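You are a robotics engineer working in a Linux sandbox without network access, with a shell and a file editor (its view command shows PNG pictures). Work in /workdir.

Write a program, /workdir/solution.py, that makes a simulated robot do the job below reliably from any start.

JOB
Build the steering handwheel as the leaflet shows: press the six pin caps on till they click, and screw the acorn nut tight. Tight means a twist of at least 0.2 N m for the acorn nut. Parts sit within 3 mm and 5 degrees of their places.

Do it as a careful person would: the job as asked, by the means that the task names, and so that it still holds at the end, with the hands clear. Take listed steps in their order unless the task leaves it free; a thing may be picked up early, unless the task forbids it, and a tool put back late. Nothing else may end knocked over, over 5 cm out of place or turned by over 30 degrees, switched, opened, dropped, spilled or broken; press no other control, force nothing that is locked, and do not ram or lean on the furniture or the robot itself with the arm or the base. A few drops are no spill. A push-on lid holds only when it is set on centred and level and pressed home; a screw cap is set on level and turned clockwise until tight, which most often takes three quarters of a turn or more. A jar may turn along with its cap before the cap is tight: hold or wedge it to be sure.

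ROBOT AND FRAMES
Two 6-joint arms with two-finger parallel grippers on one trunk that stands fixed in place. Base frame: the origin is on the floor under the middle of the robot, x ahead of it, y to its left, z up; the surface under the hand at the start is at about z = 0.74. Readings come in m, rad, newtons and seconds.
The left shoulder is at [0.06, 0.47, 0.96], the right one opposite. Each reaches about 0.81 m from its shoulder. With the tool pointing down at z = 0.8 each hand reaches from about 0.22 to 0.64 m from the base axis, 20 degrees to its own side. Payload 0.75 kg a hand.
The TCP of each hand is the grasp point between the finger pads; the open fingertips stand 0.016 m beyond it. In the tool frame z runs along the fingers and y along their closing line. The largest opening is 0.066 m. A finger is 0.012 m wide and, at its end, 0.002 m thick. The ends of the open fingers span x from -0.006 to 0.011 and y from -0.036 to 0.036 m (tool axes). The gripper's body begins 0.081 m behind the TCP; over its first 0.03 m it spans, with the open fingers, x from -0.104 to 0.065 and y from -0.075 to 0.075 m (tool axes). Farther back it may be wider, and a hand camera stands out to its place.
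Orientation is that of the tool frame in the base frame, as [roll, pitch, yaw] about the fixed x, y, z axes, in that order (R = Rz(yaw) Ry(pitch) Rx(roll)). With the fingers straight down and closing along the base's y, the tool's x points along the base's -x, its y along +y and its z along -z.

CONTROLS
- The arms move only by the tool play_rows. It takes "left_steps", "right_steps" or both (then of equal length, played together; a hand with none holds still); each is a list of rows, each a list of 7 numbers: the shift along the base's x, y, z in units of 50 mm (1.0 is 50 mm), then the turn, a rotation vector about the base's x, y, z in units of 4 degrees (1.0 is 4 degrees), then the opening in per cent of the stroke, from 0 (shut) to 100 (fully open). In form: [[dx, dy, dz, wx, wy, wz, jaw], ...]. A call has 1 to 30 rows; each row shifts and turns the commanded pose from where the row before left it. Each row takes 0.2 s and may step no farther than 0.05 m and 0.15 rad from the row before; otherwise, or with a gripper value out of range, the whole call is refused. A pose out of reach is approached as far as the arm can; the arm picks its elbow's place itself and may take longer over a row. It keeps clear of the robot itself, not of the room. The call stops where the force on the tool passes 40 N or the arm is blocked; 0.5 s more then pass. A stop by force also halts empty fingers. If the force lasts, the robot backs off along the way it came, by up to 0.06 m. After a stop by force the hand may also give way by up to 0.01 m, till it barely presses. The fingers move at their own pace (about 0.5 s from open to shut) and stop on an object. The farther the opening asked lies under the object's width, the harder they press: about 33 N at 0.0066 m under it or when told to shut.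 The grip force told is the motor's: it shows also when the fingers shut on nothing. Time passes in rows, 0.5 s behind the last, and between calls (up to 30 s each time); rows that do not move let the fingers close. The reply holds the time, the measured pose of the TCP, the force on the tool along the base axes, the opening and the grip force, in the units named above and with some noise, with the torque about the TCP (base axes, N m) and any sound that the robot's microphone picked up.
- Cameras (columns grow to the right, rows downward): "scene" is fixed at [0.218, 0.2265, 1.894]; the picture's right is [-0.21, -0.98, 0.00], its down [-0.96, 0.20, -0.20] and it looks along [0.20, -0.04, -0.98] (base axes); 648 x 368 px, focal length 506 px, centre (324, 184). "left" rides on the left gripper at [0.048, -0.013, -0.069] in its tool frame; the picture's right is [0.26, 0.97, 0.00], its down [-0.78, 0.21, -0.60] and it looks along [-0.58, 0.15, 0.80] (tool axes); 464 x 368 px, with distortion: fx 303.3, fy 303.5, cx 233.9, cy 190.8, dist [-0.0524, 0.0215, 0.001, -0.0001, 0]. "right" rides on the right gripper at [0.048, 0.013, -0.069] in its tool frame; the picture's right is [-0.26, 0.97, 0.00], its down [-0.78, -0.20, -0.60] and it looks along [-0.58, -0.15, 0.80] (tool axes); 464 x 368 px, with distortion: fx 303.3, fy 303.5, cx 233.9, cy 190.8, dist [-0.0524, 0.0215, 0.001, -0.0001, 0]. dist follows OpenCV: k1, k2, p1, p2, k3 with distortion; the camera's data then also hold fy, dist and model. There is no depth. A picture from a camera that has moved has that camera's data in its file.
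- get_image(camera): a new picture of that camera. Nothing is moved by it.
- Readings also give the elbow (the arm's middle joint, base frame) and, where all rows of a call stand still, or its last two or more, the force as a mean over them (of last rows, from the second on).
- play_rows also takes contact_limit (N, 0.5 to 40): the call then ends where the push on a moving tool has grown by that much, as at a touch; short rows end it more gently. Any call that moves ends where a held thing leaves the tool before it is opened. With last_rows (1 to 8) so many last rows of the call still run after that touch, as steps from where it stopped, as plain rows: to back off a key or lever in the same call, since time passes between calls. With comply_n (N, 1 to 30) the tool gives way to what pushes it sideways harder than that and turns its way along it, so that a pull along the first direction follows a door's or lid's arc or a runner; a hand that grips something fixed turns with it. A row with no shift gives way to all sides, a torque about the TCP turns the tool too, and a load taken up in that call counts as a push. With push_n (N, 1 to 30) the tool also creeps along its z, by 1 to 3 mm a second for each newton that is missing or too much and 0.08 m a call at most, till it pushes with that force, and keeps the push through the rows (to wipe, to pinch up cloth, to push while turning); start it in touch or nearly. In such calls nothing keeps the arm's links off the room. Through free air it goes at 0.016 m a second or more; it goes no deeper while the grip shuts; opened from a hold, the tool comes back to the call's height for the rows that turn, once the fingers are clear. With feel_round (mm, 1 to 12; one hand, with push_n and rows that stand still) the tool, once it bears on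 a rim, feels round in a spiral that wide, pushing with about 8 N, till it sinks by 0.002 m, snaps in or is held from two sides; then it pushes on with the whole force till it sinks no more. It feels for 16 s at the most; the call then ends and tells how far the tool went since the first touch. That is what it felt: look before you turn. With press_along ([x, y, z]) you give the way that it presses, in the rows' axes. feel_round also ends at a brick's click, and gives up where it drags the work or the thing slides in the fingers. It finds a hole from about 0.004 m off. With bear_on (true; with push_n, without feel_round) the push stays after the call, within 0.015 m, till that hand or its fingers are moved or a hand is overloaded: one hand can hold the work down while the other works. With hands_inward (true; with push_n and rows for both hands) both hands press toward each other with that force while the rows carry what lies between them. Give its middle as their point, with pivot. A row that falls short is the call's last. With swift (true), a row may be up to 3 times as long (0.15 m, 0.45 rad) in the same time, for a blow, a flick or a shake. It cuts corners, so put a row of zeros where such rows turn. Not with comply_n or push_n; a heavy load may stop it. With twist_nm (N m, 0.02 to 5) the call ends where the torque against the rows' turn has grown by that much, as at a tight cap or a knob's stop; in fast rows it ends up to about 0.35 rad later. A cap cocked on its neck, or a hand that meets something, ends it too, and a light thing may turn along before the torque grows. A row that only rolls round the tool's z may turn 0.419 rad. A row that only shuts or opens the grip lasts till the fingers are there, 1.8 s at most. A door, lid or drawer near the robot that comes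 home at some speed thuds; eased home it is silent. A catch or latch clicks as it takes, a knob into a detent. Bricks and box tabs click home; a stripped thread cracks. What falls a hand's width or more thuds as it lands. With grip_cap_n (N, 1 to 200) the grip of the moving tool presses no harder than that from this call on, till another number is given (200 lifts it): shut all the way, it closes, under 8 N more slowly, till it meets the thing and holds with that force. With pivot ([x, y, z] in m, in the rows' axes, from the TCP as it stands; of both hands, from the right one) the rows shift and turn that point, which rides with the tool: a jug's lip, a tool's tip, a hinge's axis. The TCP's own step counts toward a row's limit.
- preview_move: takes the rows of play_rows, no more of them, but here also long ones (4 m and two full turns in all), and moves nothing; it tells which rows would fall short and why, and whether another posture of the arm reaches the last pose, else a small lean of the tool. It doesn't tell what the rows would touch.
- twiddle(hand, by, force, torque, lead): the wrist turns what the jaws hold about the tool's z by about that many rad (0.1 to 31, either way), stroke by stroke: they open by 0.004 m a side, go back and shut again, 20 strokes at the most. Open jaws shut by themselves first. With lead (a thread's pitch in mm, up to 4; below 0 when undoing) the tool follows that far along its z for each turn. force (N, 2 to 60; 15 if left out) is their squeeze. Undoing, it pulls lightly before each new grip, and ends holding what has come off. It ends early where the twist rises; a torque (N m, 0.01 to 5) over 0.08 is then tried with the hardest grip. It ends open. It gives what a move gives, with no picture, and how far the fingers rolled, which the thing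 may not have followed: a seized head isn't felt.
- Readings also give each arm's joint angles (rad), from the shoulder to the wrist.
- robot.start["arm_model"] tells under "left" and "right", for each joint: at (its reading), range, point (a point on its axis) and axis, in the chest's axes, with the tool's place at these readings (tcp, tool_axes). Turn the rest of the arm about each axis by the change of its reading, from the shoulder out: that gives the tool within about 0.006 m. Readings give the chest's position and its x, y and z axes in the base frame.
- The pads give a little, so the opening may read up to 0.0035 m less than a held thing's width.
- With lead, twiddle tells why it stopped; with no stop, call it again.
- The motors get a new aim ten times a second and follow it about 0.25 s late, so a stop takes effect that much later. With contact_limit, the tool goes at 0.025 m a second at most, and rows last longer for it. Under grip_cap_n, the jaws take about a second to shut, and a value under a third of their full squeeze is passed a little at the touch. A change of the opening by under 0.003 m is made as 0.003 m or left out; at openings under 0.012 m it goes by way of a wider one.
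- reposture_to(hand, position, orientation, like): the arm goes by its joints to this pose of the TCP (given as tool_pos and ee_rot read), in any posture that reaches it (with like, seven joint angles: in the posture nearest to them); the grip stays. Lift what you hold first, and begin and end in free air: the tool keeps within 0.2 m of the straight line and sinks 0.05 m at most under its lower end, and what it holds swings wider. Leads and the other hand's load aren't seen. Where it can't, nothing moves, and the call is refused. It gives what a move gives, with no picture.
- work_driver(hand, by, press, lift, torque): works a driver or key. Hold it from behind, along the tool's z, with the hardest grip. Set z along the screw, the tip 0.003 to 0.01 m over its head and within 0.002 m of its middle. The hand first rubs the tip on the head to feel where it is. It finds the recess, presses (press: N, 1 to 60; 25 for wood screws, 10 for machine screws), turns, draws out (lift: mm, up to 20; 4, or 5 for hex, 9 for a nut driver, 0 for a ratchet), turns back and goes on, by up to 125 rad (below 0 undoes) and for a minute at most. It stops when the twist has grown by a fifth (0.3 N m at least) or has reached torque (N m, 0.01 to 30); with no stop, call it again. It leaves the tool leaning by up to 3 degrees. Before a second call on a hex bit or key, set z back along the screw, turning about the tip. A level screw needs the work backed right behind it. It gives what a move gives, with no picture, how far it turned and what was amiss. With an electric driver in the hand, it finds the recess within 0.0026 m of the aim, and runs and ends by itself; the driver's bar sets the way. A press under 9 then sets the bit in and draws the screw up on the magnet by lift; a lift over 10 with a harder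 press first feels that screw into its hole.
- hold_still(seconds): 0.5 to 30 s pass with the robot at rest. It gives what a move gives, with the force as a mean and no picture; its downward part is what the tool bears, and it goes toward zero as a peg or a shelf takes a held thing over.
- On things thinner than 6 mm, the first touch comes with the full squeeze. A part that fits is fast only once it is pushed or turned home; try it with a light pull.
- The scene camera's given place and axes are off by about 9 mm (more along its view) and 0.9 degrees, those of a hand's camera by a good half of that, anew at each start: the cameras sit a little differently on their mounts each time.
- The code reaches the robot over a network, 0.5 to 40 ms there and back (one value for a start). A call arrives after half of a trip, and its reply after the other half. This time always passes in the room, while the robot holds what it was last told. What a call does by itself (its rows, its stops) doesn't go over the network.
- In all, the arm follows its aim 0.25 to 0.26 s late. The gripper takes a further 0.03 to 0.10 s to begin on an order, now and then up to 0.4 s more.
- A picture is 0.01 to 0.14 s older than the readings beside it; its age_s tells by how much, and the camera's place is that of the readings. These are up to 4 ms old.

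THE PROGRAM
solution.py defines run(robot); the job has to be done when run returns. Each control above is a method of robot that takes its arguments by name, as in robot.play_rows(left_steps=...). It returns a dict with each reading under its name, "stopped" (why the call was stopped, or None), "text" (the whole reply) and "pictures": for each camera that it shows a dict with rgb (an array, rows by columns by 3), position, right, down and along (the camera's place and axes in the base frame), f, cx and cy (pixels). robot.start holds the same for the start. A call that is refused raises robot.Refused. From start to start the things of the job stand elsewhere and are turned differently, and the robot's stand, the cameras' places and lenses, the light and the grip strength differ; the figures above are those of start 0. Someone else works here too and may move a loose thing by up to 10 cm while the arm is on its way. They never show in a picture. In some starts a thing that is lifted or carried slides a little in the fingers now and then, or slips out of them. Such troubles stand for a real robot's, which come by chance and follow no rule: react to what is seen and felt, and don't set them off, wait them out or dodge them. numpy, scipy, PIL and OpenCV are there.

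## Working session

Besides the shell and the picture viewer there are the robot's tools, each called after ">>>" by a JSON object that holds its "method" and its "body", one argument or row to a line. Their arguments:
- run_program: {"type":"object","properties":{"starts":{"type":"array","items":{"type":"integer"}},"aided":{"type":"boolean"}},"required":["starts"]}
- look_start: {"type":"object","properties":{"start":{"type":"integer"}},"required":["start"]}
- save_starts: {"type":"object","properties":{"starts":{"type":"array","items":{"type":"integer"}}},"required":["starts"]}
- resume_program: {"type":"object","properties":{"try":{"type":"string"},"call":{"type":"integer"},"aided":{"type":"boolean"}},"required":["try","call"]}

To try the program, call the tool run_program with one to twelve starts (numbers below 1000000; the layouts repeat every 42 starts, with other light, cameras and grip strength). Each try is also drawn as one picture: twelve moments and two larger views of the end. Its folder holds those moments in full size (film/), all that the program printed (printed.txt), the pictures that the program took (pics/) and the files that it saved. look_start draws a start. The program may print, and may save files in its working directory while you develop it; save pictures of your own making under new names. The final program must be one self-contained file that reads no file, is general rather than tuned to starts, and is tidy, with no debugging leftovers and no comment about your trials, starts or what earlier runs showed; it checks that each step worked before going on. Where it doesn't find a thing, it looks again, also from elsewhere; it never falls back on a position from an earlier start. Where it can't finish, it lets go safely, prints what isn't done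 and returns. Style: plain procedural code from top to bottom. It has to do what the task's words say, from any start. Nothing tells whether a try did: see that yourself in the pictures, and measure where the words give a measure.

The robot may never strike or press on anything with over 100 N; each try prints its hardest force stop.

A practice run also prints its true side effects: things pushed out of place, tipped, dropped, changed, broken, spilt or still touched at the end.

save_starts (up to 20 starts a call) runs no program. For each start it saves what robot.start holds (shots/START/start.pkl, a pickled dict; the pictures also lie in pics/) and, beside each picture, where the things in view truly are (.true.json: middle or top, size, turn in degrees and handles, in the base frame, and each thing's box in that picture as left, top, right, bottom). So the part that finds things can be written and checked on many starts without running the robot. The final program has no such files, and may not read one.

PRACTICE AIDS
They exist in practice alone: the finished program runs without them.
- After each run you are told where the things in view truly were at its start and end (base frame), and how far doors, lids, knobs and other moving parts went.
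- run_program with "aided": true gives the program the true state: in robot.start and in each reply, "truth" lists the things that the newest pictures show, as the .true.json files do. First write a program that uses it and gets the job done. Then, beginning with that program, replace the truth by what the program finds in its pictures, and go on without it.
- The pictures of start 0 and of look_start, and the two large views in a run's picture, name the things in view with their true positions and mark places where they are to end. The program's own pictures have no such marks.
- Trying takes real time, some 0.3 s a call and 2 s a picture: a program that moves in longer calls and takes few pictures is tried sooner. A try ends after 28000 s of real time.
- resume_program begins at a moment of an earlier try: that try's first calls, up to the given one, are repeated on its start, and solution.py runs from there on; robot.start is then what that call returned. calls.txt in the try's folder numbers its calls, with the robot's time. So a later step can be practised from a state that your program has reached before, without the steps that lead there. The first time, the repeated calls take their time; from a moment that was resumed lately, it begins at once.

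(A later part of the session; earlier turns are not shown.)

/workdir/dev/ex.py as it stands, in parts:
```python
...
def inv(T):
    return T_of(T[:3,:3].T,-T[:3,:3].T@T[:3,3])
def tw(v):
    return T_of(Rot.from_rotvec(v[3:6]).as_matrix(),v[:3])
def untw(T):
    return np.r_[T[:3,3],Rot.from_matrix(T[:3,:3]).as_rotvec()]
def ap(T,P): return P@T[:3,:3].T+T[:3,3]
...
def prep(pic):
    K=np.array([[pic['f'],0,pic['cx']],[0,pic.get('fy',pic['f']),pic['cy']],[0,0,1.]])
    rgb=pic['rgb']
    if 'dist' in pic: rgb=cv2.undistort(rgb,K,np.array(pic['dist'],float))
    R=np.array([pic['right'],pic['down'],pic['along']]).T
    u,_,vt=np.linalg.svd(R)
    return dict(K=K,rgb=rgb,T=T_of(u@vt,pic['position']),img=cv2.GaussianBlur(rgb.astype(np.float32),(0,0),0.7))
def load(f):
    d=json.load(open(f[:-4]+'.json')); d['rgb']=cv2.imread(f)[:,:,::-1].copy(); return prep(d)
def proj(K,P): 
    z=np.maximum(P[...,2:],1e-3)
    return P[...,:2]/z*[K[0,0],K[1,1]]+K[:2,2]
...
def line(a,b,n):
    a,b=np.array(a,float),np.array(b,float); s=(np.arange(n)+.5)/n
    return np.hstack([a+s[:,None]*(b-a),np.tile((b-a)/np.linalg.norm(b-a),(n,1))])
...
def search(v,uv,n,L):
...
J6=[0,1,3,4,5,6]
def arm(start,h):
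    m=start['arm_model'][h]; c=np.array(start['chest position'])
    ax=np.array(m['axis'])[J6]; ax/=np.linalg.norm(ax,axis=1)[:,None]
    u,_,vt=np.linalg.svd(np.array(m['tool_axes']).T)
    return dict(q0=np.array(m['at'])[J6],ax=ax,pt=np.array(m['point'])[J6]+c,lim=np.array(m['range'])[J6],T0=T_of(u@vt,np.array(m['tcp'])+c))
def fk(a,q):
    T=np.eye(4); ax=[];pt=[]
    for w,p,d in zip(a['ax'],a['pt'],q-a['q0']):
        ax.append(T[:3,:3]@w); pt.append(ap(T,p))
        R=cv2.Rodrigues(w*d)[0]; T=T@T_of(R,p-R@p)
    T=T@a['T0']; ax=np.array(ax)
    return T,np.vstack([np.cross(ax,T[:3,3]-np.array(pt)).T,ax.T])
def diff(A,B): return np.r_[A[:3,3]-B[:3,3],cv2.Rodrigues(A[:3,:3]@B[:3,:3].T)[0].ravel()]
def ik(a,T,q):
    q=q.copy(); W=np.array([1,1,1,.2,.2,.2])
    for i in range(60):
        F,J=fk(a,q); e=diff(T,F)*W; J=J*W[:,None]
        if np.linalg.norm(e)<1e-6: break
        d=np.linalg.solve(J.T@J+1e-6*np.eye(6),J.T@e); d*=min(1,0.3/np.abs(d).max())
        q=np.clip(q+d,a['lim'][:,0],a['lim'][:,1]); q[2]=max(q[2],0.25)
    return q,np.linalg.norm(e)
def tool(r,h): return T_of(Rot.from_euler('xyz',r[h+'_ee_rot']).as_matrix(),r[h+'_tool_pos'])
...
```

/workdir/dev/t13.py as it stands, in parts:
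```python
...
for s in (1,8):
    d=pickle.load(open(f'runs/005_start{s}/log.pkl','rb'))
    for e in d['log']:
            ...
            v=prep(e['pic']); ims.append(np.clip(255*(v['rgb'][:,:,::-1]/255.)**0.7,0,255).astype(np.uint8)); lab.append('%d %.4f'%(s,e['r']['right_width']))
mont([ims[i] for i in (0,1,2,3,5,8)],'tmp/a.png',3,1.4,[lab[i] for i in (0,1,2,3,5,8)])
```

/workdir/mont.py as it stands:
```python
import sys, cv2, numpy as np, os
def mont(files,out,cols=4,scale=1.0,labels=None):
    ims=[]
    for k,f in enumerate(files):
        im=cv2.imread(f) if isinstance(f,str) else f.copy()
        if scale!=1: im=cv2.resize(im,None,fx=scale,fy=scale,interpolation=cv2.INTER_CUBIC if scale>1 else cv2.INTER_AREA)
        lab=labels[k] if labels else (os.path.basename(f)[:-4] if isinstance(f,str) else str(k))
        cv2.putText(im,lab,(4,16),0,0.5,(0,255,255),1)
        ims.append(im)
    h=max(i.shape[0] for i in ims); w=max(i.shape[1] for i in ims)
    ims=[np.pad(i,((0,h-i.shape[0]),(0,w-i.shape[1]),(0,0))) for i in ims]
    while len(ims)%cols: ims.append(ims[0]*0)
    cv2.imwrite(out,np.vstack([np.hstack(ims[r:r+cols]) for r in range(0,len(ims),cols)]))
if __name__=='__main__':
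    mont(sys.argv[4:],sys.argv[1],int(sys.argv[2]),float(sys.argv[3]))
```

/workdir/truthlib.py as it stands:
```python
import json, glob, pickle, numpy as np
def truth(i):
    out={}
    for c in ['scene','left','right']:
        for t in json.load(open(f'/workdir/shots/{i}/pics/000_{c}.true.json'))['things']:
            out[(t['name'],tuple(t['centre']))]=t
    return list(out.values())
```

```bash
cd /workdir; cat > dev/t14.py <<'E'
import sys; sys.path[:0]=['/workdir']
from truthlib import truth
import numpy as np
for i in range(42):
    T=truth(i); g=lambda n:[np.array(t['centre'][:2]) for t in T if t['name']==n]
    R=np.array([.06,-.47]);L=np.array([.06,.47]); n=np.linalg.norm
    f=g('wheel frame')[0]; r=g('face ring')[0]; allp=np.array(g('wheel spoke')+g('pin cap')+g('acorn nut')+g('hub plate'))
    nut=g('acorn nut'); pl=g('hub plate')
    print(i,f,'R%.2f L%.2f'%(n(f-R),n(f-L)),'ring',r,'minx %.2f'%allp[:,0].min(),'capsR',' '.join('%.0f'%(100*n(c-R)) for c in g('pin cap')),'L',' '.join('%.0f'%(100*n(c-L)) for c in g('pin cap')),'nut',['%.0f/%.0f'%(100*n(c-R),100*n(c-L)) for c in nut],'pl',['%.0f'%(100*n(c-R)) for c in pl])
E
python dev/t14.py
```

```text
0 [0.475 0.12 ] R0.72 L0.54 ring [0.474 0.505] minx 0.28 capsR 83 78 96 88 86 82 L 42 32 22 64 46 36 nut ['89/70'] pl ['50']
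1 [ 0.475 -0.08 ] R0.57 L0.69 ring [0.496 0.237] minx 0.30 capsR 68 99 85 95 73 49 L 56 39 30 26 37 57 nut ['59/48'] pl ['33']
2 [ 0.473 -0.041] R0.60 L0.66 ring [0.49  0.255] minx 0.27 capsR 68 63 84 58 72 L 41 42 29 48 33 nut ['89/28'] pl ['34']
3 [ 0.59 -0.1 ] R0.65 L0.78 ring [0.58 0.26] minx 0.38 capsR 88 77 50 60 80 96 L 38 42 64 57 71 34 nut ['68/55'] pl ['46']
4 [ 0.525 -0.03 ] R0.64 L0.68 ring [0.564 0.325] minx 0.34 capsR 96 68 62 85 79 69 L 28 46 48 70 38 42 nut ['52/58'] pl ['41']
5 [0.552 0.022] R0.70 L0.67 ring [0.505 0.395] minx 0.30 capsR 76 107 94 79 65 62 L 42 31 25 49 45 44 nut ['77/46'] pl ['44']
6 [ 0.556 -0.13 ] R0.60 L0.78 ring [0.549 0.243] minx 0.36 capsR 68 63 80 74 63 76 L 45 56 38 42 51 67 nut ['52/61'] pl ['34']
7 [ 0.602 -0.131] R0.64 L0.81 ring [0.54  0.205] minx 0.36 capsR 51 92 55 70 73 79 L 61 35 63 45 42 37 nut ['60/53'] pl ['41']
8 [ 0.53 -0.04] R0.64 L0.69 ring [0.546 0.284] minx 0.32 capsR 74 94 88 64 60 44 L 37 28 32 48 51 67 nut ['53/58'] pl ['41']
9 [0.525 0.02 ] R0.68 L0.65 ring [0.54  0.355] minx 0.34 capsR 90 110 60 75 76 54 L 29 42 50 42 49 56 nut ['83/59'] pl ['48']
10 [ 0.535 -0.023] R0.65 L0.68 ring [0.539 0.334] minx 0.34 capsR 76 99 78 77 77 49 L 36 30 57 39 50 64 nut ['64/49'] pl ['43']
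11 [ 0.437 -0.102] R0.53 L0.69 ring [0.444 0.191] minx 0.24 capsR 76 67 63 80 54 51 L 28 36 40 24 47 53 nut ['45/58'] pl ['31']
12 [ 0.475 -0.18 ] R0.51 L0.77 ring [0.49  0.155] minx 0.28 capsR 80 74 42 93 88 56 L 30 35 62 43 36 57 nut ['68/83'] pl ['27']
13 [ 0.481 -0.017] R0.62 L0.64 ring [0.496 0.304] minx 0.28 capsR 104 82 47 66 95 61 L 26 64 57 41 24 44 nut ['82/30'] pl ['38']
14 [ 0.54  -0.119] R0.59 L0.76 ring [0.527 0.232] minx 0.32 capsR 84 67 83 78 70 68 L 29 45 34 34 40 61 nut ['44/69'] pl ['33']
15 [ 0.493 -0.014] R0.63 L0.65 ring [0.504 0.269] minx 0.28 capsR 89 70 99 59 97 44 L 27 36 30 48 25 75 nut ['73/39'] pl ['36']
16 [ 0.59  -0.126] R0.63 L0.80 ring [0.461 0.212] minx 0.23 capsR 59 54 78 55 61 60 L 49 59 32 49 57 40 nut ['65/40'] pl ['30']
17 [ 0.547 -0.044] R0.65 L0.71 ring [0.532 0.242] minx 0.34 capsR 69 101 66 56 57 L 41 44 46 59 53 nut ['42/77'] pl ['48']
18 [ 0.477 -0.198] R0.50 L0.79 ring [0.481 0.189] minx 0.29 capsR 85 54 57 61 70 L 26 57 47 60 74 nut ['37/70'] pl ['28']
19 [ 0.428 -0.017] R0.58 L0.61 ring [0.447 0.323] minx 0.24 capsR 71 87 78 42 69 63 L 35 24 56 58 42 40 nut ['44/73'] pl ['33']
20 [ 0.448 -0.131] R0.52 L0.72 ring [0.479 0.232] minx 0.27 capsR 59 50 71 75 71 69 L 50 53 77 34 67 40 nut ['44/59'] pl ['37']
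21 [ 0.551 -0.081] R0.63 L0.74 ring [0.509 0.264] minx 0.30 capsR 83 88 64 51 62 94 L 32 29 42 55 48 31 nut ['70/56'] pl ['43']
22 [0.525 0.02 ] R0.68 L0.65 ring [0.563 0.392] minx 0.33 capsR 73 64 107 71 51 82 L 43 47 32 40 58 51 nut ['76/48'] pl ['54']
23 [ 0.497 -0.027] R0.62 L0.66 ring [0.469 0.287] minx 0.28 capsR 83 102 63 72 76 57 L 29 42 46 37 31 51 nut ['102/31'] pl ['41']
24 [ 0.525 -0.08 ] R0.61 L0.72 ring [0.547 0.268] minx 0.35 capsR 96 65 84 88 68 56 L 32 52 37 32 56 54 nut ['49/64'] pl ['39']
25 [ 0.527 -0.026] R0.64 L0.68 ring [0.46  0.319] minx 0.23 capsR 93 61 65 55 65 100 L 24 49 45 54 36 25 nut ['76/31'] pl ['31']
26 [ 0.485 -0.122] R0.55 L0.73 ring [0.562 0.226] minx 0.34 capsR 88 65 73 81 58 79 L 33 58 64 38 51 72 nut ['68/43'] pl ['35']
27 [ 0.595 -0.041] R0.69 L0.74 ring [0.426 0.324] minx 0.28 capsR 62 80 92 57 68 51 L 59 28 22 55 38 59 nut ['69/50'] pl ['47']
28 [ 0.525 -0.03 ] R0.64 L0.68 ring [0.54  0.305] minx 0.32 capsR 84 97 64 69 45 66 L 36 31 44 50 63 45 nut ['55/53'] pl ['41']
29 [ 0.473 -0.111] R0.55 L0.71 ring [0.47  0.233] minx 0.28 capsR 80 59 62 39 58 L 31 50 42 66 46 nut ['52/54'] pl ['31']
30 [ 0.51 -0.18] R0.54 L0.79 ring [0.499 0.159] minx 0.28 capsR 79 65 54 60 92 42 L 31 40 56 62 36 67 nut ['59/47'] pl ['29']
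31 [ 0.475 -0.08 ] R0.57 L0.69 ring [0.493 0.294] minx 0.28 capsR 67 84 48 61 69 L 46 28 56 47 53 nut ['42/64'] pl ['33']
32 [ 0.538 -0.023] R0.65 L0.69 ring [0.535 0.262] minx 0.33 capsR 76 71 87 81 50 83 L 41 40 34 34 59 36 nut ['64/50'] pl ['43']
33 [0.519 0.03 ] R0.68 L0.64 ring [0.518 0.353] minx 0.28 capsR 106 90 74 94 69 73 L 38 24 40 24 45 37 nut ['56/53'] pl ['39']
34 [ 0.525 -0.03 ] R0.64 L0.68 ring [0.54  0.305] minx 0.30 capsR 82 87 102 95 60 63 L 31 33 36 32 53 48 nut ['61/45'] pl ['51']
35 [ 0.529 -0.023] R0.65 L0.68 ring [0.457 0.302] minx 0.22 capsR 71 77 91 76 93 57 L 50 28 23 58 17 47 nut ['83/28'] pl ['34']
36 [ 0.517 -0.071] R0.61 L0.71 ring [0.544 0.285] minx 0.34 capsR 87 92 79 67 46 75 L 34 34 37 52 65 60 nut ['54/89'] pl ['37']
37 [ 0.559 -0.032] R0.66 L0.71 ring [0.562 0.313] minx 0.33 capsR 73 97 74 73 65 56 L 50 32 36 44 45 61 nut ['78/59'] pl ['43']
38 [ 0.475 -0.08 ] R0.57 L0.69 ring [0.492 0.274] minx 0.29 capsR 99 90 74 76 65 51 L 31 26 61 31 49 55 nut ['40/68'] pl ['35']
39 [ 0.575 -0.03 ] R0.68 L0.72 ring [0.587 0.309] minx 0.38 capsR 89 107 83 89 107 82 L 34 51 38 38 46 64 nut ['63/53'] pl ['47']
40 [ 0.525 -0.03 ] R0.64 L0.68 ring [0.533 0.285] minx 0.33 capsR 98 87 65 111 69 97 L 27 31 48 51 43 31 nut ['45/65'] pl ['39']
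41 [ 0.524 -0.126] R0.58 L0.76 ring [0.557 0.225] minx 0.35 capsR 67 57 73 64 98 51 L 48 53 65 56 39 61 nut ['78/37'] pl ['34']
```

```bash
cd /workdir; cat > dev/t15.py <<'E'
import sys; sys.path[:0]=['/workdir/dev','/workdir']
from ex import *
from scipy.optimize import least_squares
np.set_printoptions(suppress=True,linewidth=200,precision=2)
C=pickle.load(open('tmp/cal.pkl','rb')); out={}
for (s,h),c in C.items():
    a=c['a']; rows=[r for r in c['rows'] if r[4]>0.7]
    M0=tw(np.mean([untw(inv(tool(r[0],h))@r[2]) for r in rows],0))
    qs=[ik(a,r[2]@inv(M0),np.array(r[0][h+'_joint angles'])[J6])[0] for r in rows]
    def res(x):
        W=c['W']@tw(np.r_[x[12:14],0,0,0,x[14]]); R=[]
        for q,r in zip(qs,rows):
            e=untw(inv(W)@fk(a,q+x[:6])[0]@M0@tw(x[6:12])@r[3]); R.append(e/np.r_[[5e-4]*3,[.002]*3])
        return np.r_[np.concatenate(R),x[:6]/.04,x[6:9]/.004,x[9:12]/.006,x[12:14]/5e-4,x[14]/.005]
    o=least_squares(res,np.zeros(15)); x=o.x; sd=np.sqrt(np.diag(np.linalg.inv(o.jac.T@o.jac)))
    M=M0@tw(x[6:12]); out[s,h]=(M0,M,x)
    print(s,h,len(rows),'dq',np.degrees(x[:6]),'dM',(M[:3,3]-M0[:3,3])*1e3,np.degrees(x[9:12]),'sd',sd[6:9]*1e3,'rms',np.sqrt(np.mean(o.fun**2)).round(2))
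pickle.dump(out,open('tmp/mounts.pkl','wb'))
# triangulate tip corners, start 1 right
d=pickle.load(open('runs/005_start1/log.pkl','rb')); K=prep(d['log'][0]['pic'])['K']; M=out[1,'right'][1]
def hit(px,y):
    r=M[:3,:3]@np.linalg.solve(K,np.r_[(np.array(px)+.5)/1.4-.5,1]); return (M[:3,3]+r*(y-M[1,3])/r[1])*1e3
for n,px,y in [('A+',(487,151),.033),('B+',(488,192),.033),('A-',(195,223),-.033),('B-',(212,257),-.033),('D-',(168,513),-.033),('D+',(649,463),.033)]: print(n,hit(px,y))
E
python dev/t15.py
```

```text
1 left 10 dq [ 0.87  0.63  0.15 -3.17 -0.19  2.87] dM [-5.94 -2.03 -5.91] [0.21 0.58 0.38] sd [0.57 1.13 1.44] rms 1.23
1 right 14 dq [-1.43  0.63 -0.88  2.28  2.85  0.02] dM [ 1.26 -3.65 -2.3 ] [0.29 0.34 0.28] sd [0.41 0.38 0.47] rms 1.35
8 left 8 dq [ 1.24  0.62 -0.69 -3.67  0.86 -2.78] dM [ 6.25 -5.78 -5.78] [ 0.58 -0.19 -0.03] sd [0.69 1.46 1.8 ] rms 0.72
8 right 10 dq [ 1.39  0.02  0.31 -3.33 -2.3  -1.19] dM [-5.34 -4.08  0.22] [-1.    0.23  0.16] sd [0.6  0.66 1.02] rms 1.11
9 left 7 dq [-1.71 -1.08  1.67  5.47 -1.99  0.82] dM [ 3.74  1.91 -8.13] [-0.5   0.51  0.33] sd [0.73 0.83 1.4 ] rms 0.91
9 right 16 dq [-0.11  0.41 -0.32 -0.65  1.06  2.27] dM [ 3.67 -2.48 -2.75] [-0.1  -0.08  0.03] sd [0.53 0.57 0.63] rms 0.98
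19 left 18 dq [ 0.23 -0.15  0.24 -0.19 -0.75 -1.78] dM [-3.59 -0.61  3.85] [0.28 0.19 0.2 ] sd [0.43 0.45 0.53] rms 0.45
19 right 8 dq [-1.29 -0.71  1.07  4.46 -1.4  -1.61] dM [ 0.84 -4.26 -1.43] [-0.67  0.27  0.19] sd [0.54 0.6  0.87] rms 0.94
A+ [ 8.83 33.   12.91]
B+ [-1.09 33.   13.53]
A- [  8.18 -33.    14.27]
B- [ -1.54 -33.    13.91]
D- [-12.76 -33.   -40.51]
D+ [ -6.45  33.   -45.59]
```

```bash
cd /workdir; cat > dev/t16.py <<'E'
import sys; sys.path[:0]=['/workdir/dev','/workdir']
from ex import *
from mont import mont
from scipy.optimize import least_squares
np.set_printoptions(suppress=True,linewidth=200,precision=2)
MM=pickle.load(open('tmp/mounts.pkl','rb'))
V={}
for s in (1,8,9,19):
    d=pickle.load(open(f'runs/005_start{s}/log.pkl','rb'))
    for h in('left','right'):
        V[s,h]=[(prep(e['pic']),e['r'][h+'_width']) for e in d['log'] if e['tag']=='jaw' and e['cam']==h][:4]
keys=list(V)
# triangulate front outer edge from start 1 right
K=V[1,'right'][0][0]['K']; M=MM[1,'right'][1]; A=[];b=[]
for (p,q,w,sg) in [((492,150),(649,163),.066,1),((192,223),(0,329),.066,-1),((1080-650,166),(649,200),.0401,1),((897-650,210),(0,365),.0401,-1),((338,704-515),(540,785-515),0,1),((330,704-515),(140,858-515),0,-1)]:
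    r=[M[:3,:3]@np.linalg.solve(K,np.r_[(np.array(x)+.5)/1.4-.5,1]) for x in(p,q)]; n=np.cross(*r); n/=np.linalg.norm(n)
    A.append(n*[1,sg,1]); b.append(n@M[:3,3]-n[1]*sg*w/2)
A=np.array(A);b=np.array(b)
tri=lambda z:np.r_[np.linalg.lstsq(A[:,:2],b-A[:,2]*z,rcond=None)[0],z]*1e3
print(tri(.0135),tri(-.02))
g=np.r_[8.5,0,13.5, -1.3,0,13.5, -8,0, tri(.0135)[:2], tri(-.02)[:2]]*1e-3
def edges(g,w):
    A,B,D,A2,C=g[0:3],g[3:6],np.r_[g[6:8],-.03],np.r_[g[8:10],g[2]],np.r_[g[10:12],-.02]
    E=[line(A2*.95+C*.05,C,20),line(B*.95+D*.05,D,20)][:1+(w>.01)]
    if w>.03: E+=[line(A*.9+B*.1,B*.9+A*.1,10)]
    E=np.vstack(E); E[:,1]+=w/2
    return np.vstack([E,E*[1,-1,1,1,-1,1]])
X=np.r_[g,np.zeros(6*8)]
mount=lambda X,i:MM[keys[i]][1]@tw(X[12+6*i:18+6*i])
for L in (10,8,6,4,3,2,2):
    ms=[]
    for i,k in enumerate(keys):
        for v,w in V[k]:
            E=edges(X[:12],w); T=inv(mount(X,i)); uv=proj(K,ap(T,E[:,:3])); t=proj(K,ap(T,E[:,:3]+1e-4*E[:,3:]))-uv; t/=np.linalg.norm(t,axis=1)[:,None]; n=np.c_[-t[:,1],t[:,0]]
            off,gg=search(v,uv,n,L); ok=(gg>12)&(uv>4).all(1)&(uv<[459,363]).all(1)
            ms.append((i,w,ok,(uv+off[:,None]*n)[ok],n[ok]))
    def res(X):
        R=[((proj(K,ap(inv(mount(X,i)),edges(X[:12],w)[ok,:3]))-p)*n).sum(1)/(0.2*L) for i,w,ok,p,n in ms]
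        return np.r_[np.concatenate(R),(X[12:].reshape(-1,6)/np.r_[[.0015]*3,[.002]*3]).ravel(),(X[:12]-g)/.005]
    o=least_squares(res,X,loss='cauchy',x_scale=1e-3,max_nfev=15); X=o.x
    print(L,np.median(np.abs(o.fun))*0.2*L,X[:12]*1e3)
print(X[12:].reshape(-1,6)*np.r_[[1e3]*3,[57.3]*3])
ims=[]
for i in (1,4):
    for v,w in V[keys[i]]:
        im=v['rgb'][:,:,::-1].copy()
        for u in proj(K,ap(inv(mount(X,i)),edges(X[:12],w)[:,:3])): cv2.circle(im,tuple(np.round(u).astype(int)),1,(0,255,0),-1)
        ims.append(im)
mont(ims,'tmp/a.png',4)
pickle.dump(({k:mount(X,i) for i,k in enumerate(keys)},X[:12]),open('tmp/fing.pkl','wb'))
E
python dev/t16.py
```

```text
[ 8.44  1.   13.5 ] [ 16.3   14.03 -20.  ]
10 0.3177248759080475 [  7.33   0.22  14.85  -1.22  -0.08  14.1  -14.67   3.2    8.76   0.25  16.19  14.83]
8 0.24894696098683183 [  8.54   0.23  14.91  -1.23  -0.09  14.11 -16.41   4.06   8.83   0.05  16.12  14.96]
6 0.23392868369961828 [  8.34   0.21  14.86  -1.22  -0.09  14.14 -16.53   4.13   8.86   0.06  16.14  14.97]
4 0.2098302797851438 [  8.33   0.21  14.91  -1.2   -0.09  14.15 -16.62   4.18   8.9    0.04  16.18  14.98]
3 0.18895335733255525 [  8.52   0.22  14.91  -1.19  -0.09  14.13 -16.67   4.21   8.92  -0.    16.19  14.96]
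2 0.17648904853979888 [  8.77   0.21  14.88  -1.18  -0.09  14.13 -16.75   4.25   8.95  -0.04  16.2   14.96]
2 0.17101761370856872 [  8.31   0.2   14.83  -1.17  -0.09  14.12 -16.73   4.25   8.96  -0.01  16.2   14.94]
[[-0.42 -2.39  1.77 -0.09  0.23 -0.79]
 [-0.14 -0.03 -0.47  0.    0.04 -0.05]
 [-0.48 -0.79 -0.11  0.1   0.08 -0.53]
 [-2.07  0.69 -0.38  0.05  0.07  0.41]
 [-0.58  1.15  0.11  0.11 -0.47  0.61]
 [ 0.13 -0.83 -0.2  -0.04 -0.03 -0.11]
 [-0.4   1.17 -0.58 -0.04  0.34 -0.55]
 [ 1.37 -0.42  0.17 -0.06 -0.36  0.16]]
```

View /workdir/tmp/a.png

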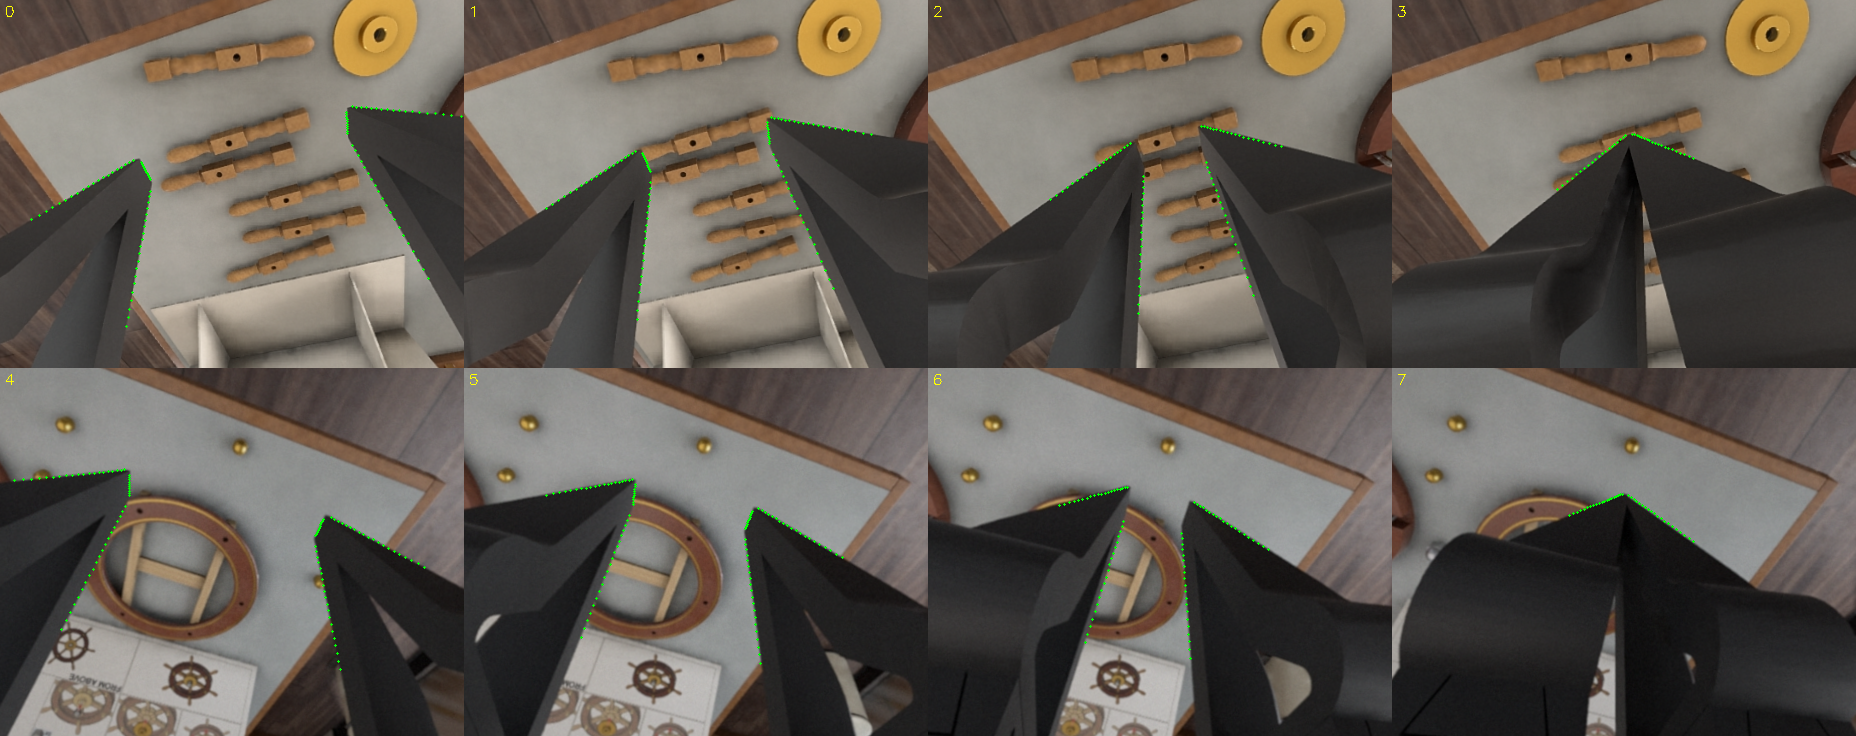

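```bash
cd /workdir; cat > dev/t17.py <<'E'
import sys; sys.path[:0]=['/workdir/dev','/workdir']
from ex import *
from mont import mont
Ms,g=pickle.load(open('tmp/fing.pkl','rb'))
xs=np.arange(-50,50,.5);ys=np.arange(-2,60,2.);zs=np.arange(-80,20,.5)
P=np.stack(np.meshgrid(xs,ys,zs,indexing='ij'),-1).reshape(-1,3)*1e-3
bad=np.zeros(len(P)); seen=np.zeros(len(P))
for s in (1,8,9,19):
    d=pickle.load(open(f'runs/005_start{s}/log.pkl','rb'))
    for h in('left','right'):
        for e in [e for e in d['log'] if e['tag']=='jaw' and e['cam']==h][:4]:
            v=prep(e['pic']); w=e['r'][h+'_width']; im=v['img']; bg=((im.max(2)>110)|(im.max(2)-im.min(2)>22))
            for sg in(1,-1):
                Q=ap(inv(Ms[s,h]),(P+[0,w/2,0])*[1,sg,1]); uv=np.round(proj(v['K'],Q)).astype(int)
                ok=(Q[:,2]>.005)&(uv>=0).all(1)&(uv<[464,368]).all(1)
                bad[ok]+=bg[uv[ok,1],uv[ok,0]]; seen+=ok
O=np.where(seen==0,128,np.where(bad<=1,0,255)).reshape(len(xs),len(ys),len(zs)).astype(np.uint8)
ims=[];lab=[]
for j in (1,2,3,4,5,7,9,13,17,22):
    im=cv2.cvtColor(cv2.resize(O[:,j].T,None,fx=1.8,fy=1.8),cv2.COLOR_GRAY2BGR)
    for k in range(0,100,10): cv2.line(im,(int(k*3.6),0),(int(k*3.6),360),(255,128,0) if k!=50 else (0,0,255),1); cv2.line(im,(0,int(k*3.6)),(360,int(k*3.6)),(255,128,0) if k!=80 else (0,0,255),1)
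    ims.append(im); lab.append('y=%d'%ys[j])
mont(ims,'tmp/a.png',5,1,lab)
E
python dev/t17.py
```

```text
(no output)
```

View /workdir/tmp/a.png

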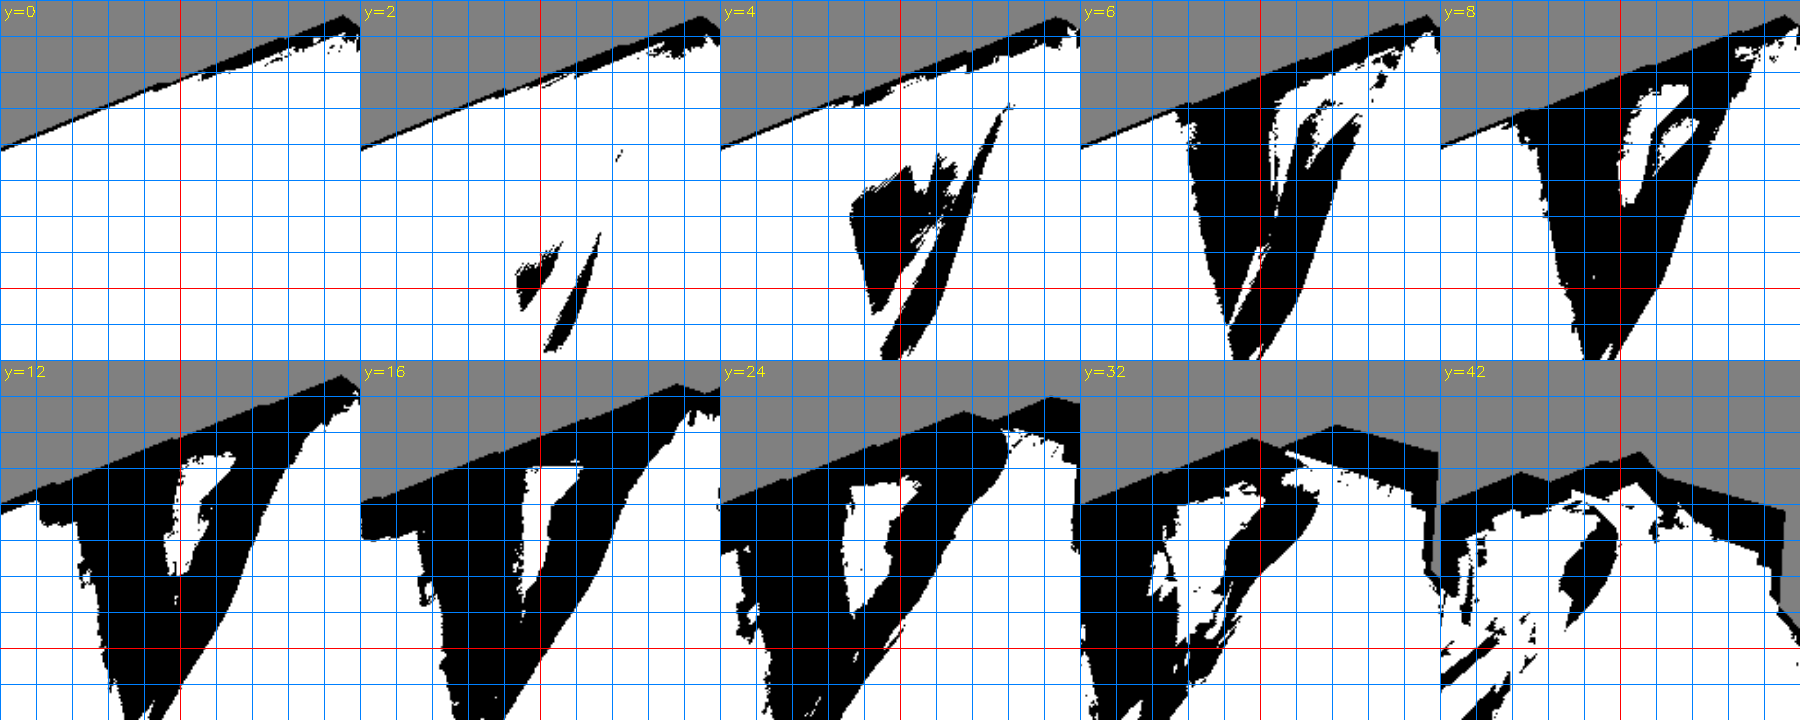

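```bash
cd /workdir; cat > dev/t18.py <<'E'
import sys; sys.path[:0]=['/workdir/dev','/workdir']
from ex import *
np.set_printoptions(suppress=True,linewidth=200,precision=2)
for s in (1,8,9,19):
    d=pickle.load(open(f'runs/005_start{s}/log.pkl','rb'))
    for h in('left','right'):
        a=arm(d['start'],h); L=[e for e in d['log'] if e['cam']==h and e['tag']=='frame']
        q=np.array([ik(a,tool(e['r'],h),np.array(e['r'][h+'_joint angles'])[J6])[0] for e in L]); qc=np.array([ik(a,e['cmd'][h],x)[0] for e,x in zip(L,q)])
        # direction at the end of the straight move
        D=[];G=[]
        for i in range(1,len(L)):
            T,J=fk(a,qc[i]); dd=np.linalg.solve(J,diff(L[i]['cmd'][h],L[i-1]['cmd'][h])); D.append(dd); G.append(J[2])
        D=np.array(D);G=np.array(G); lag=np.degrees(qc-q)[1:]; o=''
        for j in range(6):
            k=np.abs(D[:,j])>0.06; A=np.c_[np.ones(k.sum()),np.sign(D[k,j])]
            x=np.linalg.lstsq(A,lag[k,j],rcond=None)[0]; o+=' | %5.2f %4.2f (%4.2f)'%(*x,np.std(A@x-lag[k,j]))
        print(s,h[0],o)
E
python dev/t18.py; python - <<'E'
import sys; sys.path[:0]=['/workdir']
from truthlib import truth
for i in (0,3,16,18,35,39):
    T=truth(i); print(i,[(t['centre'],t['size'],t['yaw']) for t in T if t['name'] in('leaflet','ring rest')], max(t['centre'][0] for t in T if t['name']=='wheel spoke'), set(t['name'] for t in T)-{'wheel frame','wheel spoke','face ring','hub plate','pin cap','acorn nut','ring rest','leaflet'})
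E
```

```text
1 l  |  0.33 -0.03 (0.14) | -0.96 0.66 (0.63) |  0.37 0.04 (1.27) | -1.01 0.21 (0.10) | -0.62 -0.18 (1.06) |  0.31 0.22 (0.23)
1 r  |  0.09 -0.03 (0.23) | -0.43 0.95 (0.62) | -1.00 0.71 (1.19) | -0.20 0.24 (0.79) |  0.40 0.16 (1.17) |  0.15 0.17 (0.55)
8 l  |  0.35 -0.03 (0.13) | -0.05 1.31 (1.00) | -1.09 1.00 (2.10) | -0.88 0.31 (0.50) | -0.03 0.36 (1.53) |  0.48 0.25 (0.28)
8 r  |  0.23 -0.16 (0.26) | -0.96 0.71 (1.20) |  0.82 0.61 (2.18) | -0.60 0.13 (0.49) | -1.53 0.79 (1.54) |  0.29 0.01 (0.26)
9 l  |  0.31 -0.06 (0.16) | -0.37 0.84 (0.57) | -0.53 0.84 (1.00) | -0.40 0.51 (0.68) | -0.54 0.43 (1.01) |  0.27 0.29 (0.27)
9 r  |  0.37 -0.10 (0.20) | -1.35 0.34 (1.23) |  1.40 -0.26 (2.40) | -0.97 0.40 (0.28) | -1.67 -0.27 (1.75) |  0.28 0.26 (0.40)
19 l  |  0.34 -0.03 (0.19) |  0.08 0.90 (0.57) | -0.40 0.70 (1.33) | -1.03 0.15 (0.33) | -0.96 0.33 (1.12) |  0.53 0.24 (0.31)
19 r  |  0.13 -0.08 (0.28) | -0.32 0.93 (0.60) | -0.65 0.99 (1.17) | -0.36 0.52 (0.62) | -0.07 0.57 (0.97) |  0.37 -0.08 (0.38)
0 [] 0.569 set()
3 [] 0.705 set()
16 [] 0.545 set()
18 [([0.481, 0.189, 0.747], [0.122, 0.224, 0.014], -105.0)] 0.61 set()
35 [] 0.546 set()
39 [] 0.691 set()
```

```bash
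cd /workdir; cat > dev/t18.py <<'E'
import sys; sys.path[:0]=['/workdir/dev','/workdir']
from ex import *
from scipy.optimize import least_squares
np.set_printoptions(suppress=True,linewidth=200,precision=2)
for s in (1,8,19):
    d=pickle.load(open(f'runs/005_start{s}/log.pkl','rb'))
    for h in('left','right'):
        a=arm(d['start'],h); L=[e for e in d['log'] if e['cam']==h and e['tag']=='frame']
        q=np.array([ik(a,tool(e['r'],h),np.array(e['r'][h+'_joint angles'])[J6])[0] for e in L])
        D=np.array([np.linalg.solve(fk(a,q[i])[1],diff(L[i]['cmd'][h],L[i-1]['cmd'][h])) for i in range(1,len(L))])
        def res(x):
            R=[]
            for i in range(1,len(L)):
                C=L[i]['cmd'][h].copy(); C[:3,3]+=x[:3]; C[:3,:3]=Rot.from_rotvec(x[3:6]).as_matrix()@C[:3,:3]
                R.append(diff(C,fk(a,q[i]+x[6:12]+x[12:18]*np.tanh(D[i-1]/.03))[0])/np.r_[[.001]*3,[.004]*3])
            return np.r_[np.concatenate(R),x[6:12]/.01]
        o=least_squares(res,np.zeros(18),loss='soft_l1'); x=o.x
        print(s,h[0],'off',x[:3]*1e3,np.degrees(x[3:6]),'sag',np.degrees(x[6:12]),'band',np.degrees(x[12:]),'res',np.median(np.abs(o.fun[:-6].reshape(-1,6)),0))
        if s==19 and h=='left': print(np.c_[o.fun[:-6].reshape(-1,6),np.degrees(q[1:,2]),np.degrees(D[:,1:3])])
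E
python dev/t18.py
```

```text
1 l off [-2.98 -0.59  3.62] [-0.94  1.65 -0.05] sag [-0.05 -1.06 -0.01  0.82 -0.41 -0.19] band [-0.02  0.86  0.34  0.06  0.41  0.19] res [0.71 0.73 0.97 1.21 1.26 0.42]
1 r off [-1.41 -2.24  9.63] [ 1.09  0.04 -1.07] sag [-0.25 -1.97 -0.09  0.56  0.27  0.66] band [ 0.08  0.76  0.3   0.29 -0.09  0.22] res [0.82 0.78 1.   0.95 1.84 0.39]
8 l off [-3.54 -0.64  7.83] [-1.48  0.99 -0.18] sag [ 0.07 -1.37 -0.19  0.62 -0.26 -0.04] band [-0.05  0.8   0.4   0.2   0.17  0.3 ] res [0.62 0.69 0.85 0.89 1.1  0.46]
8 r off [0.69 0.15 7.87] [ 0.98  0.54 -0.58] sag [-0.14 -1.14 -0.51  0.29 -0.27  0.46] band [0.02 0.78 0.51 0.14 0.48 0.24] res [0.92 1.06 1.53 0.48 1.52 0.37]
19 l off [-2.7   1.09 12.03] [-1.29  0.95  0.28] sag [-0.03 -1.6  -0.09  0.47  0.09  0.12] band [-0.01  0.78  0.43  0.2   0.22  0.24] res [0.58 0.75 0.61 0.87 1.43 0.5 ]
[[ -1.22  -0.37   1.39   0.51   4.16  -0.27  75.97 -12.18  14.05]
 [ -1.6   -0.42   0.29  -0.99   1.43   0.39  73.53   8.51  -5.03]
 [  0.51   1.21   6.88  -1.01  -1.45   0.95  65.59  -0.61 -12.05]
 [ -0.63   1.55  -2.3   -0.95  -1.09  -0.97  62.7   16.   -24.82]
 [ -0.08   0.56  -0.22  -0.87  -1.4   -1.08  84.51 -10.38  18.02]
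 [ -0.4   -0.71  -0.3    0.26  -1.88  -0.35  83.81   4.47  -2.37]
 [  1.54  -0.74  -1.02   1.57   2.21  -0.35  76.73  -2.58  -8.88]
 [  0.13  -1.66  -0.6   -0.2    0.15  -0.5   71.95  17.88 -15.36]
 [  0.58   0.75  -6.17  -1.25   0.01  -0.2   72.61  -2.43   5.92]
 [  0.61  -0.76  -1.42   1.7   -0.25  -0.78  94.07 -24.56  13.32]
 [ -0.76   0.53   0.09   0.56   2.73  -0.4   71.26  26.44 -32.3 ]
 [  0.49   0.78   0.01   0.35  -0.45   1.26  85.4  -15.58  11.68]
 [ -0.36  -3.71   0.31   0.21  -0.56   0.6   48.6   38.14 -61.14]
 [  0.94   0.55  -0.35   0.87   3.7    0.32  42.58  17.15 -15.17]
 [  0.02  -0.82   1.31  -0.22   3.42   0.55  73.11 -10.4   22.08]
 [ -0.59   0.08   7.67  -6.84  -5.     1.16  81.03   1.38  -9.97]
 [  0.55   0.79   0.61   1.72  -0.38   0.1   88.8   -6.97   2.79]]
19 r off [-0.72 -1.72 12.39] [ 1.57 -0.06 -0.43] sag [-0.29 -2.28  0.14  0.64 -0.09  0.04] band [-0.09  0.79  0.41  0.31  0.09  0.23] res [1.08 0.71 1.46 1.13 1.59 0.57]
```

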